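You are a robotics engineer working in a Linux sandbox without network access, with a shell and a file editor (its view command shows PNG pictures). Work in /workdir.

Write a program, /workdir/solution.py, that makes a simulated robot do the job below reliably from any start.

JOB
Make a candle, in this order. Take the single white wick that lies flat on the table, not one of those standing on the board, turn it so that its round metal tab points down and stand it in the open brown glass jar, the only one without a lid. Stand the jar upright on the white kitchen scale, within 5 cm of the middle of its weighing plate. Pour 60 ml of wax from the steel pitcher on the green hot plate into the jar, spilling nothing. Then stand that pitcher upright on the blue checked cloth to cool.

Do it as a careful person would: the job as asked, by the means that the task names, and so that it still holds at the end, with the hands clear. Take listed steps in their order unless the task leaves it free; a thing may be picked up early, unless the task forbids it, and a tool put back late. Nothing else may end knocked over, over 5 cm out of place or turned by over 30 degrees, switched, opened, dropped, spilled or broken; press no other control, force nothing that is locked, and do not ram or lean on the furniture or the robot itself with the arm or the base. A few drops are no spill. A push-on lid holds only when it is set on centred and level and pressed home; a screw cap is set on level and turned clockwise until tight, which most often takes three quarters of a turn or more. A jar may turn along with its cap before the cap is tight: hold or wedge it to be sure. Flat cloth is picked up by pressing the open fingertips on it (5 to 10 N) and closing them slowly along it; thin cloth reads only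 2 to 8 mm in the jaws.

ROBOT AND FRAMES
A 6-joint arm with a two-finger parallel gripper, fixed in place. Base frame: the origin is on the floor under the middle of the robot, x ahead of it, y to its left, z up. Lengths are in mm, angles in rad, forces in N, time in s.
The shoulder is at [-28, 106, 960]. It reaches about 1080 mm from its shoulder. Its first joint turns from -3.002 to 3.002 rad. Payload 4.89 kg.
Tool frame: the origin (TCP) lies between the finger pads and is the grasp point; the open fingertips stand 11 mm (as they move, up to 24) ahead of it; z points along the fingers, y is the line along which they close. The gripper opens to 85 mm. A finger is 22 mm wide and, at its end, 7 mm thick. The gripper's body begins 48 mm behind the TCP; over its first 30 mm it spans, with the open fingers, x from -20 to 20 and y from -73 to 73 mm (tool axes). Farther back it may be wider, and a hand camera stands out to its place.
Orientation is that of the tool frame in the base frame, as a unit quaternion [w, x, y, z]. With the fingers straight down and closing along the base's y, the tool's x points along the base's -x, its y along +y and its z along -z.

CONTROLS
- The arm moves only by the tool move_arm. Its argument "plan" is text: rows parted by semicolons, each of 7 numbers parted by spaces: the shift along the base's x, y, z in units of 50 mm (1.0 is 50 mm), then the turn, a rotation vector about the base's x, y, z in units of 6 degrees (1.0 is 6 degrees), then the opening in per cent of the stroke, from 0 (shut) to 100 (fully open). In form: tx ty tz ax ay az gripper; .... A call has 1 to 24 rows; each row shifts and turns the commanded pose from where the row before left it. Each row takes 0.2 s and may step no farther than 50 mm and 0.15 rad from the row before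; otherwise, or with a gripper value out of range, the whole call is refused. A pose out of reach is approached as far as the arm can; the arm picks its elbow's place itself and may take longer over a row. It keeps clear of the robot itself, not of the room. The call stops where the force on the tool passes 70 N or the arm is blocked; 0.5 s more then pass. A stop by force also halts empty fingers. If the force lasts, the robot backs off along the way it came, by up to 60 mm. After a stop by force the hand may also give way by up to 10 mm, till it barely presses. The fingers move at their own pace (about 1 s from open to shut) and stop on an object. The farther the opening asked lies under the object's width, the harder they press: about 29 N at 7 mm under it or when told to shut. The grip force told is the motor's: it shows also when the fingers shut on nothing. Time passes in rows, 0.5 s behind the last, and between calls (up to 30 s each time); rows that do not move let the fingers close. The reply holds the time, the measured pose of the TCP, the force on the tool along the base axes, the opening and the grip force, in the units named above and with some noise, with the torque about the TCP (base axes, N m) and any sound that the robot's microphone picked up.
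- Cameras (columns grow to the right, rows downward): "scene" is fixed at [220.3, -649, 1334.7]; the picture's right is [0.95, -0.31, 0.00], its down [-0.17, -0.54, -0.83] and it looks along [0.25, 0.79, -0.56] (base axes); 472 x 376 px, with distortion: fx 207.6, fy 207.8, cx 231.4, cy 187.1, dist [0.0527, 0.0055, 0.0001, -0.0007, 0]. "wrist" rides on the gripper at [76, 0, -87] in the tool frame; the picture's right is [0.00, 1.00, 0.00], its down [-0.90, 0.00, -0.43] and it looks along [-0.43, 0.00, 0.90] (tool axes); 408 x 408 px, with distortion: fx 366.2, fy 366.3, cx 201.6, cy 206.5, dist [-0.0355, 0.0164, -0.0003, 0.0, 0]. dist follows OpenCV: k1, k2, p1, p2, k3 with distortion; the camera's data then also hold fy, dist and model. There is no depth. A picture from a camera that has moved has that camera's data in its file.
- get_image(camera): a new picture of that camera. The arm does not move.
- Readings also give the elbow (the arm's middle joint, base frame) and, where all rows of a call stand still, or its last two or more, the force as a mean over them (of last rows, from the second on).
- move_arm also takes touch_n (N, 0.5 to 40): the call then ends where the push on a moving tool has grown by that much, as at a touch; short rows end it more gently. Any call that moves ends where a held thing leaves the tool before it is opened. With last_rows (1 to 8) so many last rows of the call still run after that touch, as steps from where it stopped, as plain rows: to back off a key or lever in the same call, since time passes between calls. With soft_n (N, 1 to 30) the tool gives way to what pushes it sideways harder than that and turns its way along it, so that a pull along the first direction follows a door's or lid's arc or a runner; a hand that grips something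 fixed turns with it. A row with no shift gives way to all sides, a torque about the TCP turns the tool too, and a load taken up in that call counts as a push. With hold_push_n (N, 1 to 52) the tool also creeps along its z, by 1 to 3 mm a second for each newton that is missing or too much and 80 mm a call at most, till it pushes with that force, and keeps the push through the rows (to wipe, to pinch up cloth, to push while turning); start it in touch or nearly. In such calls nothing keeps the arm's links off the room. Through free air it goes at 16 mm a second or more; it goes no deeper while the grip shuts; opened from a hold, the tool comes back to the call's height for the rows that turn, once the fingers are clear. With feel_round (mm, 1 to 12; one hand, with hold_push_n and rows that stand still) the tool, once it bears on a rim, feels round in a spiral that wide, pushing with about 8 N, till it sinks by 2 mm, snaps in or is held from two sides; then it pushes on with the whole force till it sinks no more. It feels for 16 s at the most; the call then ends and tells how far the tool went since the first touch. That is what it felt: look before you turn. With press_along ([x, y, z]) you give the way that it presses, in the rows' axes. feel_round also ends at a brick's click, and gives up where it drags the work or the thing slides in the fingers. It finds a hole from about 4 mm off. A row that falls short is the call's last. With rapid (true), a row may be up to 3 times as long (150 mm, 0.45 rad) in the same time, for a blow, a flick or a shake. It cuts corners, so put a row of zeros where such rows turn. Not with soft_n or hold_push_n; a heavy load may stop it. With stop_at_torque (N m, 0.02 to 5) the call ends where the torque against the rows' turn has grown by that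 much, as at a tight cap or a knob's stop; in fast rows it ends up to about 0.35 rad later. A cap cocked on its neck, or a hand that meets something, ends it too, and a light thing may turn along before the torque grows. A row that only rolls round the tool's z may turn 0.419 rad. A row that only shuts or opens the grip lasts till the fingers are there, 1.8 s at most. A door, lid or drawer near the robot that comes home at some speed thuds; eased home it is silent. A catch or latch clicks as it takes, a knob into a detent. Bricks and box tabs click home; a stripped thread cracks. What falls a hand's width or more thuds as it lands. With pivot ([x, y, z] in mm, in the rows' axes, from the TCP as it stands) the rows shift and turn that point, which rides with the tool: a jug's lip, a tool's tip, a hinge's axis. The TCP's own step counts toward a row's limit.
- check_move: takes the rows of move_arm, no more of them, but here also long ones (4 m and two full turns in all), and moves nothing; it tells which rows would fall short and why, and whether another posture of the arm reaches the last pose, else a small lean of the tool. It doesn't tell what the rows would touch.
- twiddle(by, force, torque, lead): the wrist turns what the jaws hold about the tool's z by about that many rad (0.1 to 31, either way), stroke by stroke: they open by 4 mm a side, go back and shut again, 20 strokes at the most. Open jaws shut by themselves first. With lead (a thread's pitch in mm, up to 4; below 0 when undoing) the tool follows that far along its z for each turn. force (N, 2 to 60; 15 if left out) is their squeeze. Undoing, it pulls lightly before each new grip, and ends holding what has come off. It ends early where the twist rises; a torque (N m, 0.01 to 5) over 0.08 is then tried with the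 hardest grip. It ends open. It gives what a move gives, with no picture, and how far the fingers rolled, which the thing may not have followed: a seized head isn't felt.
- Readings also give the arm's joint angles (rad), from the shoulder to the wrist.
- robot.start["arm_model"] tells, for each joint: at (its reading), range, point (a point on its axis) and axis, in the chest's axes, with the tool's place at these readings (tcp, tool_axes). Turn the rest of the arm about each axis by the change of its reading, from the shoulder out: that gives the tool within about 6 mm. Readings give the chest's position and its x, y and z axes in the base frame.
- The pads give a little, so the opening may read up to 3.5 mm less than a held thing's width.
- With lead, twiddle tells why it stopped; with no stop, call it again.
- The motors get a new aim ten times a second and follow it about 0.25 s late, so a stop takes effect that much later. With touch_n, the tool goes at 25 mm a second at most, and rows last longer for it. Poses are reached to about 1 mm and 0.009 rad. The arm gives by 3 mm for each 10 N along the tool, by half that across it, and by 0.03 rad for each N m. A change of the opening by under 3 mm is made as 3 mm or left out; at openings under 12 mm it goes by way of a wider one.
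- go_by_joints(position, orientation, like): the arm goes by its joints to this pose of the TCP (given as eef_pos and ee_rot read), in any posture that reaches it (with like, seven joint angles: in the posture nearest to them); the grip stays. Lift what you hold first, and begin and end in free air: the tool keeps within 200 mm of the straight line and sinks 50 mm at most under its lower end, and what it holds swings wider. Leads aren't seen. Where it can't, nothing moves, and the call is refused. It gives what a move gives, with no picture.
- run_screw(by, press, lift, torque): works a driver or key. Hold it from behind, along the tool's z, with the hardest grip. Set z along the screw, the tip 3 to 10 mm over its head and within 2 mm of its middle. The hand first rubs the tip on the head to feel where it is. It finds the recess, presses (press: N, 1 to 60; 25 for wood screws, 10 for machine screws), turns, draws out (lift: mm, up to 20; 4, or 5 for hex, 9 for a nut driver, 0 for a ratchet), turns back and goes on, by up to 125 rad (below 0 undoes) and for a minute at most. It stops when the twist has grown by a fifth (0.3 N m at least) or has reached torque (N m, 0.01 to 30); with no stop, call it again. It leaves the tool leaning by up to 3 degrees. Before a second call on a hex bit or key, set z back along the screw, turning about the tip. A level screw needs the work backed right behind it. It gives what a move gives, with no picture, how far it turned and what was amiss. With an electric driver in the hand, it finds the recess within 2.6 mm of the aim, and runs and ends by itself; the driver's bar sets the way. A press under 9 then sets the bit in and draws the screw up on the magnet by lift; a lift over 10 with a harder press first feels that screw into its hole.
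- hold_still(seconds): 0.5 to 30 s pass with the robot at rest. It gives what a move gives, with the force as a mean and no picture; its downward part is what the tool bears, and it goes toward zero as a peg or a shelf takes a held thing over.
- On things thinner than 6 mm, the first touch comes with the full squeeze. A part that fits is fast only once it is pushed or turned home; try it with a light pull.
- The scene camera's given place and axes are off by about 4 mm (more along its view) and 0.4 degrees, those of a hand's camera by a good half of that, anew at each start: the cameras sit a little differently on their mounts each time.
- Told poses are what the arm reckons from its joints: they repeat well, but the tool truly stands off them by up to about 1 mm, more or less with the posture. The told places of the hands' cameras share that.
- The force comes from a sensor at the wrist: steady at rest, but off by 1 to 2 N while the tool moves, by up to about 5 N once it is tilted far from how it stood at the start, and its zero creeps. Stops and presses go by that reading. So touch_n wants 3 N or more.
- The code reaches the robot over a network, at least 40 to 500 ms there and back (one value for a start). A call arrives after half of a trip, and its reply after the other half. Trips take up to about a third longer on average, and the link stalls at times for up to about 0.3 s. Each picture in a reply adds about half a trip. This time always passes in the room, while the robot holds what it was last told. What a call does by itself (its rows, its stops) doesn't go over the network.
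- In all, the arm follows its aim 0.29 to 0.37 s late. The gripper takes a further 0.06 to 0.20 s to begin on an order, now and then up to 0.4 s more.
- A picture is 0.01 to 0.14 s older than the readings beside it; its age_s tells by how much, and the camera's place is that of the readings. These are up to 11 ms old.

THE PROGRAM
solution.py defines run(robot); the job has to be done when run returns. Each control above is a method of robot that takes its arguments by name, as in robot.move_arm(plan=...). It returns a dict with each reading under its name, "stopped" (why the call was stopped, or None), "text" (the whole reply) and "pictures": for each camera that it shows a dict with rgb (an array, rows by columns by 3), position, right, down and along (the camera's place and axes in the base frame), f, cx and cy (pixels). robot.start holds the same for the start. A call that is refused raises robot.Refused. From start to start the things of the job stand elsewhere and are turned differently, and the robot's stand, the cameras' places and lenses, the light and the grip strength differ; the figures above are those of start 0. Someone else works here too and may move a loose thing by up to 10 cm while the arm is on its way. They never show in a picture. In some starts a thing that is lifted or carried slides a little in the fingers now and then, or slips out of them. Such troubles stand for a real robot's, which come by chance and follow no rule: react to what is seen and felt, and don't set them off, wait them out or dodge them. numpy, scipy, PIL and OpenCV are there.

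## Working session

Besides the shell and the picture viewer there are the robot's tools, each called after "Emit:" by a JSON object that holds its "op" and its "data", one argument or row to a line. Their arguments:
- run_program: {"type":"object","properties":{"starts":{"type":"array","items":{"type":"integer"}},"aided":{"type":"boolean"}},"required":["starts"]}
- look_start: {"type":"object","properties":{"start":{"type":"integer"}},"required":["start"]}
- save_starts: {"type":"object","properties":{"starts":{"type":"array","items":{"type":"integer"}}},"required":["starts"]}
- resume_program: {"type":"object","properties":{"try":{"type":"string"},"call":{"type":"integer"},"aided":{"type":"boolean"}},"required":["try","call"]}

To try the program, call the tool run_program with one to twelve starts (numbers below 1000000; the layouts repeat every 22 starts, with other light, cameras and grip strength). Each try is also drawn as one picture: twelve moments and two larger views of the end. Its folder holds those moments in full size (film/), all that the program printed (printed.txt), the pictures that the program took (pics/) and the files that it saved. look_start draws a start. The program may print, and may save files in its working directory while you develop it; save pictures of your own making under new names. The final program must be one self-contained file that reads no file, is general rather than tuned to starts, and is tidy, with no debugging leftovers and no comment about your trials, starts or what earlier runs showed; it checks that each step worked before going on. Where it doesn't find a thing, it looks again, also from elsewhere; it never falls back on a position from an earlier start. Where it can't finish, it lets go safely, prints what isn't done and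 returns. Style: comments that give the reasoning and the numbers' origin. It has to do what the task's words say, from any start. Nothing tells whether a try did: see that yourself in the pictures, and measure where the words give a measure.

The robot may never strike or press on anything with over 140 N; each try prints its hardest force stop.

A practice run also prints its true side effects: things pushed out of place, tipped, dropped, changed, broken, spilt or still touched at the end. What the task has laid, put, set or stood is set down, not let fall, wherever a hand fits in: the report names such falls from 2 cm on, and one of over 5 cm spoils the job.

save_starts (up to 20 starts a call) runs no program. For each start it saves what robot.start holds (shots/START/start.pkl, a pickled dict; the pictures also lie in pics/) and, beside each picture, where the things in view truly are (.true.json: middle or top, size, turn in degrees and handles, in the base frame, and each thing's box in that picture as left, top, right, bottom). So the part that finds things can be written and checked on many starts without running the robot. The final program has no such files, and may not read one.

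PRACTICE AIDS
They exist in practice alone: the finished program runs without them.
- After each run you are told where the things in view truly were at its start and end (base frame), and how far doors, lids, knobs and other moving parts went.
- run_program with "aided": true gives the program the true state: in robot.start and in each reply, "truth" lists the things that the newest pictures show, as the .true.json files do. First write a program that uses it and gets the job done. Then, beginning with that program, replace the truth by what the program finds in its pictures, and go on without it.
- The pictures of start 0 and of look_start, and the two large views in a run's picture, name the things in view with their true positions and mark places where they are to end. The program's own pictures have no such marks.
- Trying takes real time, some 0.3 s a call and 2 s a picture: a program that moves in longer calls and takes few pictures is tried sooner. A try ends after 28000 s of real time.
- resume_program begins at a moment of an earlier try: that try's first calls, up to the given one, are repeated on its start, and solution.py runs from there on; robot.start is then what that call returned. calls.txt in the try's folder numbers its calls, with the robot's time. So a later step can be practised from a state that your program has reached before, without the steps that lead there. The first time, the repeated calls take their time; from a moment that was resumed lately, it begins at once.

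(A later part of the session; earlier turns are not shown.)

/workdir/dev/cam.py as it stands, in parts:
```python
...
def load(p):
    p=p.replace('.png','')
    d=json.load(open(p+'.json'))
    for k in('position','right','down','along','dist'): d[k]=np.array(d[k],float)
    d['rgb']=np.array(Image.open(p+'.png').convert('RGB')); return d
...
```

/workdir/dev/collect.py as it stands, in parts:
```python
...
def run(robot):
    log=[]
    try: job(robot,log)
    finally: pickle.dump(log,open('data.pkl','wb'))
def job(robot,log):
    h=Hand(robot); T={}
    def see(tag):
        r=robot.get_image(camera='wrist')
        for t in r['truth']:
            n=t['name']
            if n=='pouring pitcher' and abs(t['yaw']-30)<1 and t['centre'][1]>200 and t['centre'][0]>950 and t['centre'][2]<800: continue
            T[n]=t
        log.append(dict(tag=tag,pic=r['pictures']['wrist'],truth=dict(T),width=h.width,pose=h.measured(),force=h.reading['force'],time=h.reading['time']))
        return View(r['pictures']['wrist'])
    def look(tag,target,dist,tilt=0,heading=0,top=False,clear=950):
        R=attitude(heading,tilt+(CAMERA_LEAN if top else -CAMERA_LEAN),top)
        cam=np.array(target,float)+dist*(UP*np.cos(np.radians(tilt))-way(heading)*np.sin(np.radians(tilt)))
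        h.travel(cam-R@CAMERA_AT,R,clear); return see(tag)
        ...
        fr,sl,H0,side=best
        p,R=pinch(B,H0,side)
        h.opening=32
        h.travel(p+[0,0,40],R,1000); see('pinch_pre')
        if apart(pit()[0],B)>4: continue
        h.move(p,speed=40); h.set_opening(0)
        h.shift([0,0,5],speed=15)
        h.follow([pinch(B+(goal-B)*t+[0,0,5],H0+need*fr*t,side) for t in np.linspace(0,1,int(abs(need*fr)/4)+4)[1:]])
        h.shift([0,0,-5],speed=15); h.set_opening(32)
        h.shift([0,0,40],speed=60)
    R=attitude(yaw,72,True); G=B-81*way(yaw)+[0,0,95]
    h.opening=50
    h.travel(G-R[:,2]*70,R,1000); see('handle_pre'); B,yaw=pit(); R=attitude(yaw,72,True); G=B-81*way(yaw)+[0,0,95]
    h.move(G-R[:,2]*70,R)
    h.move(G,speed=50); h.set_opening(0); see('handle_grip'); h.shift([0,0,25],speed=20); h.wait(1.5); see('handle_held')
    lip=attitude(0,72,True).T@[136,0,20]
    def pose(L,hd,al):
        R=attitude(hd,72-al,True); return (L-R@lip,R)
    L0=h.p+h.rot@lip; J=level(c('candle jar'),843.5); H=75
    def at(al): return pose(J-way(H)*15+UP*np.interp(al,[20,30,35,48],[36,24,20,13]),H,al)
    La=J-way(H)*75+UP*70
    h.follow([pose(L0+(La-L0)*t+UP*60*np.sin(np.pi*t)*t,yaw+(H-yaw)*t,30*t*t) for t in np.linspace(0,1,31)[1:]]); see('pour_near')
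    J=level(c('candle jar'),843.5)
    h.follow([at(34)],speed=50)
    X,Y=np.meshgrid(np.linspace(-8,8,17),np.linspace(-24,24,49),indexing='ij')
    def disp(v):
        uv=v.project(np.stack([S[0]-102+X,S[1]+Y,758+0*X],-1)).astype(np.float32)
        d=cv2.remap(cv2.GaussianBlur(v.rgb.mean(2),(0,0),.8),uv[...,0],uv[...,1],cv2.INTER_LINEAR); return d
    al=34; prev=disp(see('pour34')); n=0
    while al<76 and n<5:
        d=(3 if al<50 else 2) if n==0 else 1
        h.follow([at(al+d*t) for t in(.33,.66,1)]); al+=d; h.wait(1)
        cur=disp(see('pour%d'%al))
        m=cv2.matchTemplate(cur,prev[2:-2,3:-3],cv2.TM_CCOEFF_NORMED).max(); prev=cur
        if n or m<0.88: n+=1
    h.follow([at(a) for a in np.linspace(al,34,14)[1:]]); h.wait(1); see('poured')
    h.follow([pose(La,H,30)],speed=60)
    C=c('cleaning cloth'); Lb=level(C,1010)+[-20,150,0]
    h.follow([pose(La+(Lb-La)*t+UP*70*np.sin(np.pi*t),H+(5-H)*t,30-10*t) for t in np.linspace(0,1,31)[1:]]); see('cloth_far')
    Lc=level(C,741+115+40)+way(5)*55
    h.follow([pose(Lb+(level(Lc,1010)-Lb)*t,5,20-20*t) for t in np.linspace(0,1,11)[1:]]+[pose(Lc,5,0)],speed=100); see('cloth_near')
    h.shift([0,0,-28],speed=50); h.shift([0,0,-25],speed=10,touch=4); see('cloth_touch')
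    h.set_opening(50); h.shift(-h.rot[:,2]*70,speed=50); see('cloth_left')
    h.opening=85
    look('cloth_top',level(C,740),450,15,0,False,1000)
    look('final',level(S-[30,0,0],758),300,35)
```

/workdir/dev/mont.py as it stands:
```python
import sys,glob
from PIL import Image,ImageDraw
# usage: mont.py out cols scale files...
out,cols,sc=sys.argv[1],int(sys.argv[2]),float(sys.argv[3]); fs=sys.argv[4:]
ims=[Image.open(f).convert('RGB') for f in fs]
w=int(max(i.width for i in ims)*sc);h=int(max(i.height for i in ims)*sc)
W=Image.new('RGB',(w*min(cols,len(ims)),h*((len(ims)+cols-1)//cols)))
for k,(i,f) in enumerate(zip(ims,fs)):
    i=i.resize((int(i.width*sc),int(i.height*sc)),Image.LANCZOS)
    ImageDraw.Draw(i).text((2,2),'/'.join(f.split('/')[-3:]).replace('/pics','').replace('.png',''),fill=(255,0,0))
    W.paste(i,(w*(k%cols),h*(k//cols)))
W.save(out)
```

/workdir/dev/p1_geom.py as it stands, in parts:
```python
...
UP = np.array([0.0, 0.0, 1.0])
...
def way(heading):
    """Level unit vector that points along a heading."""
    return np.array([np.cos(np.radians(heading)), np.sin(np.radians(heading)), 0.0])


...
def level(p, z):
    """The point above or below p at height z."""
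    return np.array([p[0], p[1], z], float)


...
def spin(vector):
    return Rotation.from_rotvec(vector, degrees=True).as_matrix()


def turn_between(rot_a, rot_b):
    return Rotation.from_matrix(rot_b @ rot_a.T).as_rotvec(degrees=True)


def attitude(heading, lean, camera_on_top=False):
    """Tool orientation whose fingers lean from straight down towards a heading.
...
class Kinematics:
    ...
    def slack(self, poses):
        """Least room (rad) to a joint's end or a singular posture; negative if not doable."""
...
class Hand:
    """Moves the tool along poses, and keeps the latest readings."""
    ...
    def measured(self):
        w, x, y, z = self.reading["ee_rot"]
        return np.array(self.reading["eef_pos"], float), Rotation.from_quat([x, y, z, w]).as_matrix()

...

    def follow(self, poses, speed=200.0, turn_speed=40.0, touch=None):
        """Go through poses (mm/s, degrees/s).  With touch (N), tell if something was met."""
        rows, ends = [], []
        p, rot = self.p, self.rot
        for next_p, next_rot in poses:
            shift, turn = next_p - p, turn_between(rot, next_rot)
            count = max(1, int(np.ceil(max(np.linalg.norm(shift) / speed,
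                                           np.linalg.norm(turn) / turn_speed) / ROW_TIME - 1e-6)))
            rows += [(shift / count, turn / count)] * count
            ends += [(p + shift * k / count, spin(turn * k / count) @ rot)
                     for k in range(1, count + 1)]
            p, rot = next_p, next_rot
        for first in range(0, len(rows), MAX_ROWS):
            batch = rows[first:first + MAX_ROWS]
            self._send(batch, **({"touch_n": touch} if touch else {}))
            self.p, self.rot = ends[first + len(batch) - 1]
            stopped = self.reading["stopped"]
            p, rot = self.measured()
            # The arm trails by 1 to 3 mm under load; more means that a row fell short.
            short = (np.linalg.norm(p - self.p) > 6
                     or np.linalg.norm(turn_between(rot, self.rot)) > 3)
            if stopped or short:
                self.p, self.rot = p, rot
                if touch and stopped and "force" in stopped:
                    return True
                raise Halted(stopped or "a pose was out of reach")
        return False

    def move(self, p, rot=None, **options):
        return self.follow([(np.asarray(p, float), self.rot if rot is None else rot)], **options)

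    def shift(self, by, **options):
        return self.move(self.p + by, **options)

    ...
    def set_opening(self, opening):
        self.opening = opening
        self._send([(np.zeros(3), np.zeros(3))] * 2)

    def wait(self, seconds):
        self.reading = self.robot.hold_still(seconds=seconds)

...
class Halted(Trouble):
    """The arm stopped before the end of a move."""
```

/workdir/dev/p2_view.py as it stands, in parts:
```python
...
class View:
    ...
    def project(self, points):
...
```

View /workdir/pics/m.png

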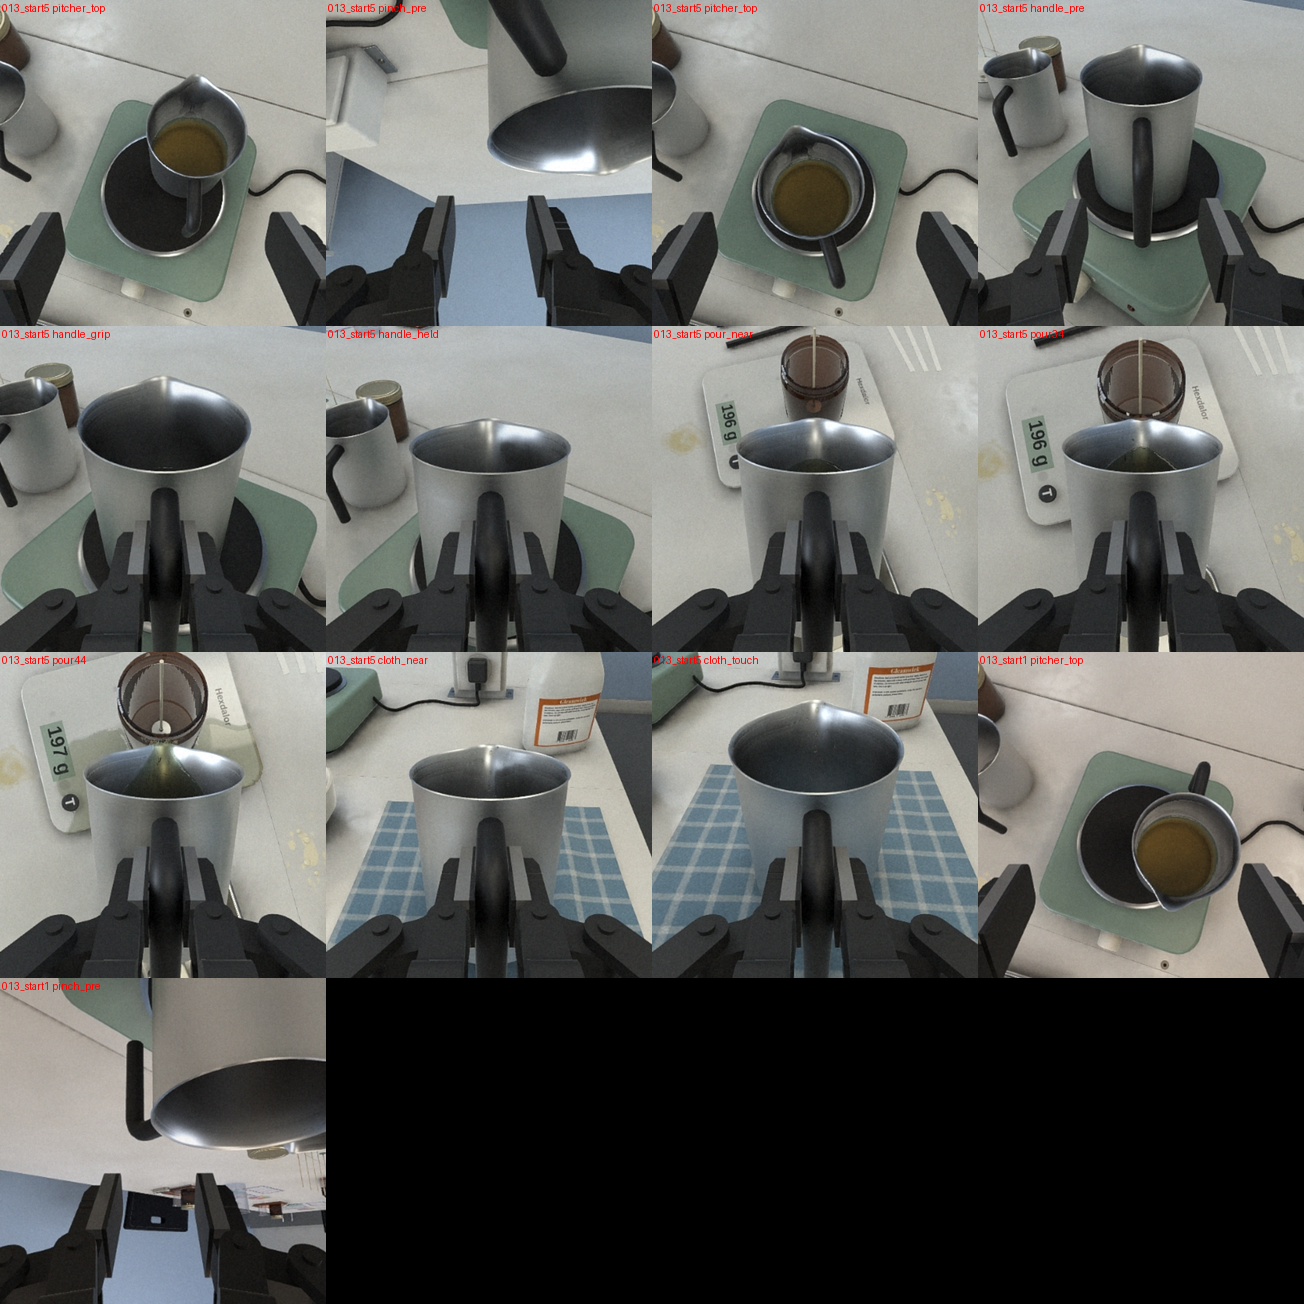

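```bash
cd /workdir && python - <<'E'
import pickle
log=pickle.load(open('runs/013_start5/data.pkl','rb'))
for e in log:
    if e['tag'] in('handle_pre','pitcher_top','pinch_pre','scale_jar'): print(e['tag'],e['time'])
E
grep -n get_image runs/013_start5/calls.txt | sed -n '18,32p'
cat > dev/exp1.py <<'E'
def run(robot):
    h=Hand(robot)
    def tr():
        r=robot.get_image(camera='wrist')
        t=min((t for t in r['truth'] if t['name']=='pouring pitcher'),key=lambda t:abs(t['centre'][1]))
        return t
    for x,z,lean in [(74,100,72),(72,98,85),(76,102,60),(81,95,72)]:
        t=tr(); yaw=t['yaw']; B=level(np.array(t['centre'])+23.5*way(yaw),814)
        R=attitude(yaw,lean,True); G=B-x*way(yaw)+[0,0,z]
        h.opening=50
        h.move(G-R[:,2]*60,R); h.move(G,speed=50); h.set_opening(0); g=h.reading['gripper_force']
        h.shift([0,0,25],speed=20); h.wait(1.5); a=tr()
        h.shift([0,0,30],speed=150); h.shift([0,0,-30],speed=150); b=tr()
        h.set_opening(h.width-1.5); h.wait(2); c=tr()
        print(x,z,lean,'grip',g,'w',h.width,'tilt',a['tilt'],b['tilt'],'weak',h.reading['gripper_force'],c['tilt'],c['centre'],h.reading['wrist_torque'])
        h.shift([0,0,-25],speed=15); h.set_opening(50); h.shift(-R[:,2]*60,speed=60)
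E
cat dev/p1_geom.py dev/p2_view.py dev/exp1.py > solution.py
```

```text
scale_jar 138.4
pitcher_top 145.8
pinch_pre 152.9
pitcher_top 173.8
handle_pre 177.6
59:59 100.1 s get_image
61:61 103.5 s get_image
64:64 109.1 s get_image
68:68 115.3 s get_image
70:70 117.9 s get_image
72:72 124.0 s get_image
75:75 129.7 s get_image
78:78 134.2 s get_image
81:81 138.7 s get_image
84:84 146.1 s get_image
87:87 153.2 s get_image
97:97 174.1 s get_image
100:100 177.8 s get_image
104:104 183.8 s get_image
107:107 188.9 s get_image
```

Emit:
{"op": "resume_program", "data": {
  "try": "013_start5",
  "call": 99,
  "aided": true
}}

```text
start 5: the program crashed; ended at 191 s after 9 calls; force stops 0; side effects: pitcher is still touched; picture: runs/014_start5/film.png
truly, at the start (base frame, mm): waxed wick middle [445.0, 6.0, 745.0], turned -90.0 degrees; candle jar middle [365.0, 284.0, 783.0], turned 152.0 degrees; kitchen scale pan top [728.0, 390.0, 758.0], turned -90.0 degrees; pouring pitcher middle [990.0, -14.0, 871.0], turned 16.0 degrees; cleaning cloth middle [650.0, -337.0, 741.0], its own corners [[515.0, -215.0, 741.0], [529.0, -471.0, 741.0], [784.0, -460.0, 741.0], [773.0, -201.0, 742.0]], 100% lying open; soy wax block middle [678.0, 72.0, 751.0], turned -84.0 degrees; soy wax block middle [675.0, 130.0, 751.0], turned -82.0 degrees; teaspoon middle [610.0, -120.0, 747.0], turned -80.0 degrees; soy wax block middle [728.0, 72.0, 751.0], turned -90.0 degrees; petal bowl middle [720.0, -110.0, 768.0], turned -90.0 degrees; wax tray middle [700.0, 130.0, 749.0], turned -87.0 degrees; soy wax block middle [725.0, 130.0, 751.0], turned -88.0 degrees; soy wax block middle [672.0, 188.0, 751.0], turned -93.0 degrees; soy wax block middle [722.0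, 188.0, 751.0], turned -86.0 degrees; heat dial middle [844.0, 10.0, 771.0], turned to 0.0 degrees (shut 0.0, open 150.0)
truly, at the end (base frame, mm): pouring pitcher middle [909.0, -22.0, 899.0], turned 34.0 degrees; cleaning cloth middle [650.0, -337.0, 741.0], its own corners [[515.0, -215.0, 741.0], [529.0, -471.0, 741.0], [784.0, -460.0, 741.0], [773.0, -201.0, 742.0]], 100% lying open; hot plate middle [970.0, 10.0, 777.0], turned -90.0 degrees; petal bowl middle [720.0, -110.0, 768.0], turned -90.0 degrees; hot plate cord middle [1056.0, -196.0, 748.0]; soy wax block middle [678.0, 72.0, 751.0], turned -84.0 degrees; wax tray middle [700.0, 130.0, 749.0], turned -87.0 degrees; soy wax block middle [675.0, 130.0, 751.0], turned -82.0 degrees; pouring pitcher middle [989.0, 238.0, 797.0], turned 30.0 degrees; hot plate plug middle [1088.0, -280.0, 802.0], turned -90.0 degrees; teaspoon middle [610.0, -120.0, 747.0], turned -80.0 degrees; soy wax block middle [672.0, 188.0, 751.0], turned -93.0 degrees; spray bottle middle [930.0, -420.0, 875.0], turned 110.0 degrees; spray bottle trigger middle [943.0, -454.0, 965.0], turned to -0.0 degrees (shut 0.0, open 20.0)
truly, parts that move: heat dial turns from 0 (shut) to 150 (open) degrees: 0 at the start, 0 to 0 on the way, 0 at the end; spray bottle trigger turns from 0 (shut) to 20 (open) degrees: -0 at the start, -0 to -0 on the way, -0 at the end
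Traceback (most recent call last):
  File "solution.py", line 269, in run
    h.shift([0,0,30],speed=150); h.shift([0,0,-30],speed=150); b=tr()
                                 ~~~~~~~^^^^^^^^^^^^^^^^^^^^^
  File "solution.py", line 195, in shift
    return self.move(self.p + by, **options)
           ~~~~~~~~~^^^^^^^^^^^^^^^^^^^^^^^^
  File "solution.py", line 192, in move
    return self.follow([(np.asarray(p, float), self.rot if rot is None else rot)], **options)
           ~~~~~~~~~~~^^^^^^^^^^^^^^^^^^^^^^^^^^^^^^^^^^^^^^^^^^^^^^^^^^^^^^^^^^^^^^^^^^^^^^^
  File "solution.py", line 188, in follow
    raise Halted(stopped or "a pose was out of reach")
<run_path>.Halted: a pose was out of reach
```

```bash
cd /workdir && python - <<'E'
s=open('dev/p1_geom.py').read()
old=s[s.index("            stopped = self.reading[\"stopped\"]\n"):s.index("        return False\n")]
new='''            stopped = self.reading["stopped"]
            if not stopped and self._lagging():
                self.wait(0.8)
            if stopped or self._lagging():
                self.p, self.rot = self.measured()
                if touch and stopped and "force" in stopped:
                    return True
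                raise Halted(stopped or "a pose was out of reach")
'''
s=s.replace(old,new)
s=s.replace('''    def follow(self, poses''','''    def _lagging(self):
        """The arm gives by a few mm under load; more than that means a row fell short."""
        p, rot = self.measured()
        return np.linalg.norm(p - self.p) > 9 or np.linalg.norm(turn_between(rot, self.rot)) > 4

    def follow(self, poses''')
open('dev/p1_geom.py','w').write(s)
E
cat dev/p1_geom.py dev/p2_view.py dev/exp1.py > solution.py
```

```text
(no output)
```

Emit:
{"op": "resume_program", "data": {
  "try": "013_start5",
  "call": 99,
  "aided": true
}}

```text
start 5: the program crashed; ended at 192 s after 10 calls; force stops 0; side effects: pitcher is still touched; picture: runs/015_start5/film.png
truly, at the start (base frame, mm): waxed wick middle [445.0, 6.0, 745.0], turned -90.0 degrees; candle jar middle [365.0, 284.0, 783.0], turned 152.0 degrees; kitchen scale pan top [728.0, 390.0, 758.0], turned -90.0 degrees; pouring pitcher middle [990.0, -14.0, 871.0], turned 16.0 degrees; cleaning cloth middle [650.0, -337.0, 741.0], its own corners [[515.0, -215.0, 741.0], [529.0, -471.0, 741.0], [784.0, -460.0, 741.0], [773.0, -201.0, 742.0]], 100% lying open; soy wax block middle [678.0, 72.0, 751.0], turned -84.0 degrees; soy wax block middle [675.0, 130.0, 751.0], turned -82.0 degrees; teaspoon middle [610.0, -120.0, 747.0], turned -80.0 degrees; soy wax block middle [728.0, 72.0, 751.0], turned -90.0 degrees; petal bowl middle [720.0, -110.0, 768.0], turned -90.0 degrees; wax tray middle [700.0, 130.0, 749.0], turned -87.0 degrees; soy wax block middle [725.0, 130.0, 751.0], turned -88.0 degrees; soy wax block middle [672.0, 188.0, 751.0], turned -93.0 degrees; soy wax block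 middle [722.0, 188.0, 751.0], turned -86.0 degrees; heat dial middle [844.0, 10.0, 771.0], turned to 0.0 degrees (shut 0.0, open 150.0)
truly, at the end (base frame, mm): pouring pitcher middle [909.0, -22.0, 899.0], turned 34.0 degrees; cleaning cloth middle [650.0, -337.0, 741.0], its own corners [[515.0, -215.0, 741.0], [529.0, -471.0, 741.0], [784.0, -460.0, 741.0], [773.0, -201.0, 742.0]], 100% lying open; hot plate middle [970.0, 10.0, 777.0], turned -90.0 degrees; petal bowl middle [720.0, -110.0, 768.0], turned -90.0 degrees; hot plate cord middle [1056.0, -196.0, 748.0]; soy wax block middle [678.0, 72.0, 751.0], turned -84.0 degrees; wax tray middle [700.0, 130.0, 749.0], turned -87.0 degrees; soy wax block middle [675.0, 130.0, 751.0], turned -82.0 degrees; pouring pitcher middle [989.0, 238.0, 797.0], turned 30.0 degrees; hot plate plug middle [1088.0, -280.0, 802.0], turned -90.0 degrees; teaspoon middle [610.0, -120.0, 747.0], turned -80.0 degrees; soy wax block middle [672.0, 188.0, 751.0], turned -93.0 degrees; spray bottle middle [930.0, -420.0, 875.0], turned 110.0 degrees; spray bottle trigger middle [943.0, -454.0, 965.0], turned to -0.0 degrees (shut 0.0, open 20.0)
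truly, parts that move: heat dial turns from 0 (shut) to 150 (open) degrees: 0 at the start, 0 to 0 on the way, 0 at the end; spray bottle trigger turns from 0 (shut) to 20 (open) degrees: -0 at the start, -0 to -0 on the way, -0 at the end
Traceback (most recent call last):
  File "solution.py", line 272, in run
    h.shift([0,0,30],speed=150); h.shift([0,0,-30],speed=150); b=tr()
                                 ~~~~~~~^^^^^^^^^^^^^^^^^^^^^
  File "solution.py", line 198, in shift
    return self.move(self.p + by, **options)
           ~~~~~~~~~^^^^^^^^^^^^^^^^^^^^^^^^
  File "solution.py", line 195, in move
    return self.follow([(np.asarray(p, float), self.rot if rot is None else rot)], **options)
           ~~~~~~~~~~~^^^^^^^^^^^^^^^^^^^^^^^^^^^^^^^^^^^^^^^^^^^^^^^^^^^^^^^^^^^^^^^^^^^^^^^
  File "solution.py", line 191, in follow
    raise Halted(stopped or "a pose was out of reach")
<run_path>.Halted: a pose was out of reach
```

```bash
cd /workdir && cat runs/015_start5/calls.txt | tail -12; python - <<'E'
s=open('dev/exp1.py').read()
s=s.replace("    h=Hand(robot)\n","""    h=Hand(robot)
    o=h._send
    def snd(rows,**k):
        o(rows,**k); print(h.reading['time'],h.reading['eef_pos'],h.reading['force'],h.reading['joint angles'],h.reading['text'][-200:] if 'short' in h.reading['text'] else '')
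    h._send=snd
""")
open('dev/exp1d.py','w').write(s)
E
cat dev/p1_geom.py dev/p2_view.py dev/exp1d.py > solution.py; python dev/mont.py pics/m.png 3 0.8 runs/015_start5/pics/*.png
```

```text
98 176.2 s move_arm
99 177.6 s move_arm
100 177.8 s get_image
101 179.1 s move_arm
102 181.4 s move_arm
103 183.3 s move_arm
104 185.7 s move_arm
105 188.0 s hold_still
106 188.3 s get_image
107 189.6 s move_arm
108 190.7 s move_arm
109 192.3 s hold_still
```

Emit:
{"op": "resume_program", "data": {
  "try": "013_start5",
  "call": 99,
  "aided": true
}}

```text
start 5: the program crashed; ended at 192 s after 10 calls; force stops 0; side effects: pitcher is still touched; picture: runs/016_start5/film.png
truly, at the start (base frame, mm): waxed wick middle [445.0, 6.0, 745.0], turned -90.0 degrees; candle jar middle [365.0, 284.0, 783.0], turned 152.0 degrees; kitchen scale pan top [728.0, 390.0, 758.0], turned -90.0 degrees; pouring pitcher middle [990.0, -14.0, 871.0], turned 16.0 degrees; cleaning cloth middle [650.0, -337.0, 741.0], its own corners [[515.0, -215.0, 741.0], [529.0, -471.0, 741.0], [784.0, -460.0, 741.0], [773.0, -201.0, 742.0]], 100% lying open; soy wax block middle [678.0, 72.0, 751.0], turned -84.0 degrees; soy wax block middle [675.0, 130.0, 751.0], turned -82.0 degrees; teaspoon middle [610.0, -120.0, 747.0], turned -80.0 degrees; soy wax block middle [728.0, 72.0, 751.0], turned -90.0 degrees; petal bowl middle [720.0, -110.0, 768.0], turned -90.0 degrees; wax tray middle [700.0, 130.0, 749.0], turned -87.0 degrees; soy wax block middle [725.0, 130.0, 751.0], turned -88.0 degrees; soy wax block middle [672.0, 188.0, 751.0], turned -93.0 degrees; soy wax block middle [722.0, 188.0, 751.0], turned -86.0 degrees; heat dial middle [844.0, 10.0, 771.0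], turned to 0.0 degrees (shut 0.0, open 150.0)
truly, at the end (base frame, mm): pouring pitcher middle [909.0, -22.0, 899.0], turned 34.0 degrees; cleaning cloth middle [650.0, -337.0, 741.0], its own corners [[515.0, -215.0, 741.0], [529.0, -471.0, 741.0], [784.0, -460.0, 741.0], [773.0, -201.0, 742.0]], 100% lying open; hot plate middle [970.0, 10.0, 777.0], turned -90.0 degrees; petal bowl middle [720.0, -110.0, 768.0], turned -90.0 degrees; hot plate cord middle [1056.0, -196.0, 748.0]; soy wax block middle [678.0, 72.0, 751.0], turned -84.0 degrees; wax tray middle [700.0, 130.0, 749.0], turned -87.0 degrees; soy wax block middle [675.0, 130.0, 751.0], turned -82.0 degrees; pouring pitcher middle [989.0, 238.0, 797.0], turned 30.0 degrees; hot plate plug middle [1088.0, -280.0, 802.0], turned -90.0 degrees; teaspoon middle [610.0, -120.0, 747.0], turned -80.0 degrees; soy wax block middle [672.0, 188.0, 751.0], turned -93.0 degrees; spray bottle middle [930.0, -420.0, 875.0], turned 110.0 degrees; spray bottle trigger middle [943.0, -454.0, 965.0], turned to -0.0 degrees (shut 0.0, open 20.0)
truly, parts that move: heat dial turns from 0 (shut) to 150 (open) degrees: 0 at the start, 0 to 0 on the way, 0 at the end; spray bottle trigger turns from 0 (shut) to 20 (open) degrees: -0 at the start, -0 to -0 on the way, -0 at the end
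179.1 [844.9, -65.3, 932.7] [4.4, 2.0, 1.2] [-0.532, 0.845, 0.0, 1.662, 3.438, 0.538, 2.576] 
181.4 [892.5, -33.1, 914.3] [3.8, 1.5, 1.4] [-0.452, 0.949, 0.0, 1.506, 3.459, 0.604, 2.66] 
183.3 [892.5, -33.0, 914.2] [3.7, 1.2, 1.4] [-0.452, 0.949, 0.0, 1.506, 3.459, 0.602, 2.66] 
185.7 [892.9, -33.0, 938.9] [4.0, 1.6, -2.2] [-0.45, 0.904, 0.0, 1.513, 3.414, 0.607, 2.656] 
189.6 [892.6, -33.4, 968.3] [3.9, 1.8, -2.8] [-0.452, 0.853, 0.0, 1.515, 3.367, 0.606, 2.656] 
190.7 [890.7, -34.2, 949.4] [0.9, -0.2, 19.6] [-0.456, 0.899, 0.0, 1.511, 3.438, 0.59, 2.672] 
Traceback (most recent call last):
  File "solution.py", line 276, in run
    h.shift([0,0,30],speed=150); h.shift([0,0,-30],speed=150); b=tr()
                                 ~~~~~~~^^^^^^^^^^^^^^^^^^^^^
  File "solution.py", line 198, in shift
    return self.move(self.p + by, **options)
           ~~~~~~~~~^^^^^^^^^^^^^^^^^^^^^^^^
  File "solution.py", line 195, in move
    return self.follow([(np.asarray(p, float), self.rot if rot is None else rot)], **options)
           ~~~~~~~~~~~^^^^^^^^^^^^^^^^^^^^^^^^^^^^^^^^^^^^^^^^^^^^^^^^^^^^^^^^^^^^^^^^^^^^^^^
  File "solution.py", line 191, in follow
    raise Halted(stopped or "a pose was out of reach")
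<run_path>.Halted: a pose was out of reach
```

```bash
cd /workdir && ls runs/016_start5/pics runs/016_start5/film; python dev/mont.py pics/m.png 3 1 runs/016_start5/pics/*.png $(ls runs/016_start5/film/*.png | tail -4)
```

```text
runs/016_start5/film:
00_176s.png
01_176s.png
02_176s.png
03_186s.png
04_186s.png
05_186s.png
06_186s.png
07_186s.png
08_186s.png
09_192s.png
10_192s.png
11_192s.png

runs/016_start5/pics:
127_wrist.json
127_wrist.png
134_wrist.json
134_wrist.png
```

View /workdir/pics/m.png

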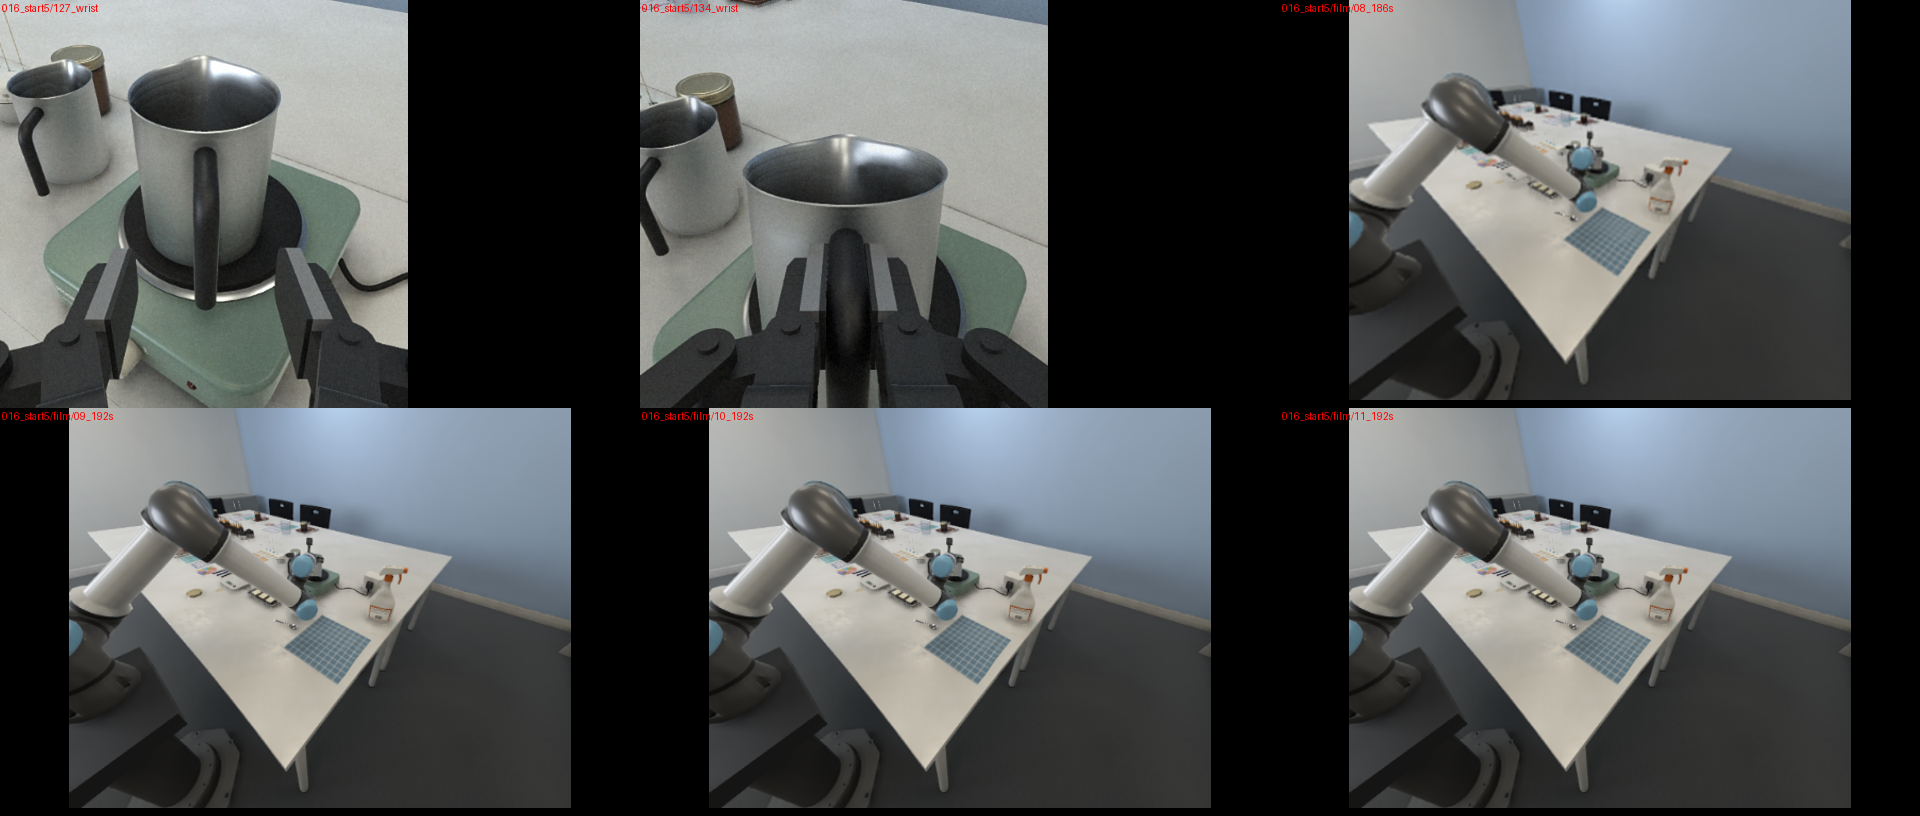

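```bash
cd /workdir && cat > dev/exp1.py <<'E'
def run(robot):
    h=Hand(robot)
    def tr():
        r=robot.get_image(camera='wrist')
        return min((t for t in r['truth'] if t['name']=='pouring pitcher'),key=lambda t:abs(t['centre'][1]))
    for x,z,lean in [(81,95,72),(84,90,72),(86,85,72),(84,93,45),(83,90,30),(80,92,88),(85,60,88),(74,100,72),(66,101,30)]:
      try:
        t=tr(); yaw=t['yaw']; B=level(np.array(t['centre'])+23.5*way(yaw),814)
        R=attitude(yaw,lean,True); G=B-x*way(yaw)+[0,0,z]
        if h.model.slack([(G,R),(G-R[:,2]*60,R)])<0.03: print(x,z,lean,'no'); continue
        h.opening=40
        h.move(G-R[:,2]*60,R); h.move(G,speed=50); h.set_opening(0); h.wait(1); g=h.reading['gripper_force']
        f0,t0=np.array(h.reading['force']),np.array(h.reading['wrist_torque'])
        h.shift([0,0,15],speed=20); h.wait(1.5); a=tr()
        f1,t1=np.array(h.reading['force']),np.array(h.reading['wrist_torque'])
        print(x,z,lean,'grip',g,'w',h.width,'tilt',a['tilt'],'dFz %.1f'%(f1-f0)[2],'dT %.3f'%((t1-t0)@way(yaw+90)))
        h.shift([0,0,-15],speed=15); h.set_opening(40); h.shift(-R[:,2]*60,speed=60)
      except Halted as e: print(x,z,lean,e); break
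E
cat dev/p1_geom.py dev/p2_view.py dev/exp1.py > solution.py
```

```text
(no output)
```

Emit:
{"op": "resume_program", "data": {
  "try": "013_start5",
  "call": 99,
  "aided": true
}}

```text
start 5: the program ran to its end; ended at 310 s after 79 calls; force stops 0; side effects: none; picture: runs/017_start5/film.png
truly, at the start (base frame, mm): waxed wick middle [445.0, 6.0, 745.0], turned -90.0 degrees; candle jar middle [365.0, 284.0, 783.0], turned 152.0 degrees; kitchen scale pan top [728.0, 390.0, 758.0], turned -90.0 degrees; pouring pitcher middle [990.0, -14.0, 871.0], turned 16.0 degrees; cleaning cloth middle [650.0, -337.0, 741.0], its own corners [[515.0, -215.0, 741.0], [529.0, -471.0, 741.0], [784.0, -460.0, 741.0], [773.0, -201.0, 742.0]], 100% lying open; soy wax block middle [678.0, 72.0, 751.0], turned -84.0 degrees; soy wax block middle [675.0, 130.0, 751.0], turned -82.0 degrees; teaspoon middle [610.0, -120.0, 747.0], turned -80.0 degrees; soy wax block middle [728.0, 72.0, 751.0], turned -90.0 degrees; petal bowl middle [720.0, -110.0, 768.0], turned -90.0 degrees; wax tray middle [700.0, 130.0, 749.0], turned -87.0 degrees; soy wax block middle [725.0, 130.0, 751.0], turned -88.0 degrees; soy wax block middle [672.0, 188.0, 751.0], turned -93.0 degrees; soy wax block middle [722.0, 188.0, 751.0], turned -86.0 degrees; heat dial middle [844.0, 10.0, 771.0], turned to 0.0 degrees (shut 0.0, open 150.0)
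truly, at the end (base frame, mm): candle jar middle [732.0, 381.0, 801.0], turned -129.0 degrees; kitchen scale pan top [728.0, 390.0, 758.0], turned -90.0 degrees; pouring pitcher middle [927.0, -10.0, 871.0], turned 34.0 degrees; cleaning cloth middle [650.0, -337.0, 741.0], its own corners [[515.0, -215.0, 741.0], [529.0, -471.0, 741.0], [784.0, -460.0, 741.0], [773.0, -201.0, 742.0]], 100% lying open; heat dial middle [844.0, 10.0, 771.0], turned to 0.0 degrees (shut 0.0, open 150.0); hot plate middle [970.0, 10.0, 777.0], turned -90.0 degrees; petal bowl middle [720.0, -110.0, 768.0], turned -90.0 degrees; soy wax block middle [728.0, 72.0, 751.0], turned -90.0 degrees; soy wax block middle [678.0, 72.0, 751.0], turned -84.0 degrees; soy wax block middle [725.0, 130.0, 751.0], turned -88.0 degrees; hot plate cord middle [1056.0, -196.0, 748.0]; wax tray middle [700.0, 130.0, 749.0], turned -87.0 degrees; soy wax block middle [675.0, 130.0, 751.0], turned -82.0 degrees; teaspoon middle [610.0, -120.0, 747.0], turned -80.0 degrees; hot plate plug middle [1088.0, -280.0, 802.0], turned -90.0 degrees; soy wax block middle [722.0, 188.0, 751.0], turned -86.0 degrees
truly, parts that move: heat dial turns from 0 (shut) to 150 (open) degrees: 0 at the start, 0 to 0 on the way, 0 at the end; spray bottle trigger turns from 0 (shut) to 20 (open) degrees: -0 at the start, -0 to -0 on the way, -0 at the end
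81 95 72 grip 27.0 w 12.9 tilt 9 dFz -3.5 dT 0.052
84 90 72 grip 26.4 w 12.4 tilt 8 dFz -3.6 dT 0.111
86 85 72 grip 26.7 w 12.4 tilt 7 dFz -3.0 dT 0.222
84 93 45 grip 26.6 w 12.9 tilt 7 dFz -4.3 dT 0.163
83 90 30 grip 27.2 w 12.9 tilt 1 dFz -4.4 dT 0.274
80 92 88 no
85 60 88 no
74 100 72 grip 26.8 w 12.9 tilt 10 dFz -3.0 dT 0.041
66 101 30 grip 26.5 w 12.9 tilt 0 dFz -4.9 dT 0.186
```

```bash
cd /workdir && python - <<'E'
s=open('dev/collect.py').read()
s=s.replace("h.shift([0,0,-5],speed=15); h.set_opening(32)","see('pinch_held'); h.shift([0,0,-9],speed=10,touch=5); h.set_opening(32)")
a=s.index("    h.move(G,speed=50); h.set_opening(0); see('handle_grip')")
s=s[:a]+'''    h.move(G,speed=50); h.set_opening(0); see('handle_grip')
    LIP=np.array([55.,0,115]); TOE=np.array([44.,0,0]); hold={}
    def prot(hd,al): return spin([0,0,hd])@spin([0,al,0])
    def measure(tag):
        v=see(tag); t=T['pouring pitcher']; r=prot(t['yaw'],t['tilt']); b=np.array(t['centre'])-r@[-23.5,0,57.5]
        p,R=h.measured(); hold['p'],hold['r']=R.T@(b-p),R.T@r
        return v
    def pose(at,hd,al,pt=LIP):
        r=prot(hd,al); R=r@hold['r'].T; return at-r@pt-R@hold['p'],R
    def now(pt):
        return h.p+h.rot@(hold['p']+hold['r']@pt)
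    hold['p'],hold['r']=h.rot.T@(B-h.p),h.rot.T@prot(yaw,0)
    toe=now(TOE)
    h.follow([pose(toe+UP*3*t,yaw,28*t,TOE) for t in np.linspace(0,1,15)[1:]]+[pose(toe+UP*20,yaw,28,TOE)],speed=50); h.wait(1); measure('handle_held')
    L0=now(LIP); J=level(c('candle jar'),843.5); H=75
    def at(al): return pose(J-way(H)*15+UP*np.interp(al,[20,30,35,48],[36,24,20,13]),H,al)
    La=J-way(H)*75+UP*70
    h.follow([pose(L0+(La-L0)*t+UP*70*np.sin(np.pi*t),yaw+(H-yaw)*t,28) for t in (1-np.cos(np.linspace(0,np.pi,37)[1:]))/2]); measure('pour_near')
    J=level(c('candle jar'),843.5)
    h.follow([at(36)],speed=50,turn_speed=10); measure('pour36'); J=level(c('candle jar'),843.5); S=c('kitchen scale pan')
    h.follow([at(40)],speed=50,turn_speed=10)
    X,Y=np.meshgrid(np.linspace(-8,8,17),np.linspace(-24,24,49),indexing='ij')
    def disp(v):
        uv=v.project(np.stack([S[0]-102+X,S[1]+Y,758+0*X],-1)).astype(np.float32)
        d=cv2.remap(cv2.GaussianBlur(v.rgb.mean(2),(0,0),.8),uv[...,0],uv[...,1],cv2.INTER_LINEAR); return d
    al=40; prev=disp(see('pour40')); n=0
    while al<76 and n<5:
        d=(3 if al<49 else 2) if n==0 else 1
        h.follow([at(al+d*t) for t in(.33,.66,1)]); al+=d; h.wait(1)
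        cur=disp(see('pour%d'%al))
        m=cv2.matchTemplate(cur,prev[2:-2,3:-3],cv2.TM_CCOEFF_NORMED).max(); prev=cur
        if n or m<0.88: n+=1
    h.wait(3); see('pourlate')
    h.follow([at(a) for a in np.linspace(al,36,14)[1:]]); h.wait(1); measure('poured')
    h.follow([pose(La,H,28)],speed=60)
    C=c('cleaning cloth'); Lb=level(C,1010)+[-120,60,0]
    h.follow([pose(La+(Lb-La)*t+UP*70*np.sin(np.pi*t),H+(0-H)*t,28) for t in (1-np.cos(np.linspace(0,np.pi,37)[1:]))/2]); measure('cloth_far')
    C=c('cleaning cloth'); t0=now(TOE); t1=level(C,741+30)+way(5)*54
    h.follow([pose(t0+(t1-t0)*t,5*t,28-8*t,TOE) for t in np.linspace(0,1,15)[1:]],speed=100); measure('cloth_near')
    h.follow([pose(t1-UP*20,5,20,TOE)],speed=50); h.shift([0,0,-20],speed=10,touch=3); measure('cloth_touch')
    toe=now(TOE)
    h.follow([pose(toe,5,a,TOE) for a in np.linspace(20,0,12)[1:]]); see('cloth_down')
    h.set_opening(50); h.shift(-h.rot[:,2]*70,speed=50); see('cloth_left')
    h.opening=85
    look('cloth_top',level(C,740),450,15,0,False,1000)
    look('final',level(S-[30,0,0],758),300,35)
'''
s=s.replace("    try: job(robot,log)\n","    try: job(robot,log)\n    except Halted as e: print('halted after',log[-1]['tag'],e)\n")
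s=s.replace("time=h.reading['time']))","time=h.reading['time'],sound=h.reading.get('sound'),grip=h.reading['gripper_force']))")
open('dev/collect.py','w').write(s)
E
cat dev/p1_geom.py dev/p2_view.py dev/collect.py > solution.py
```

```text
(no output)
```

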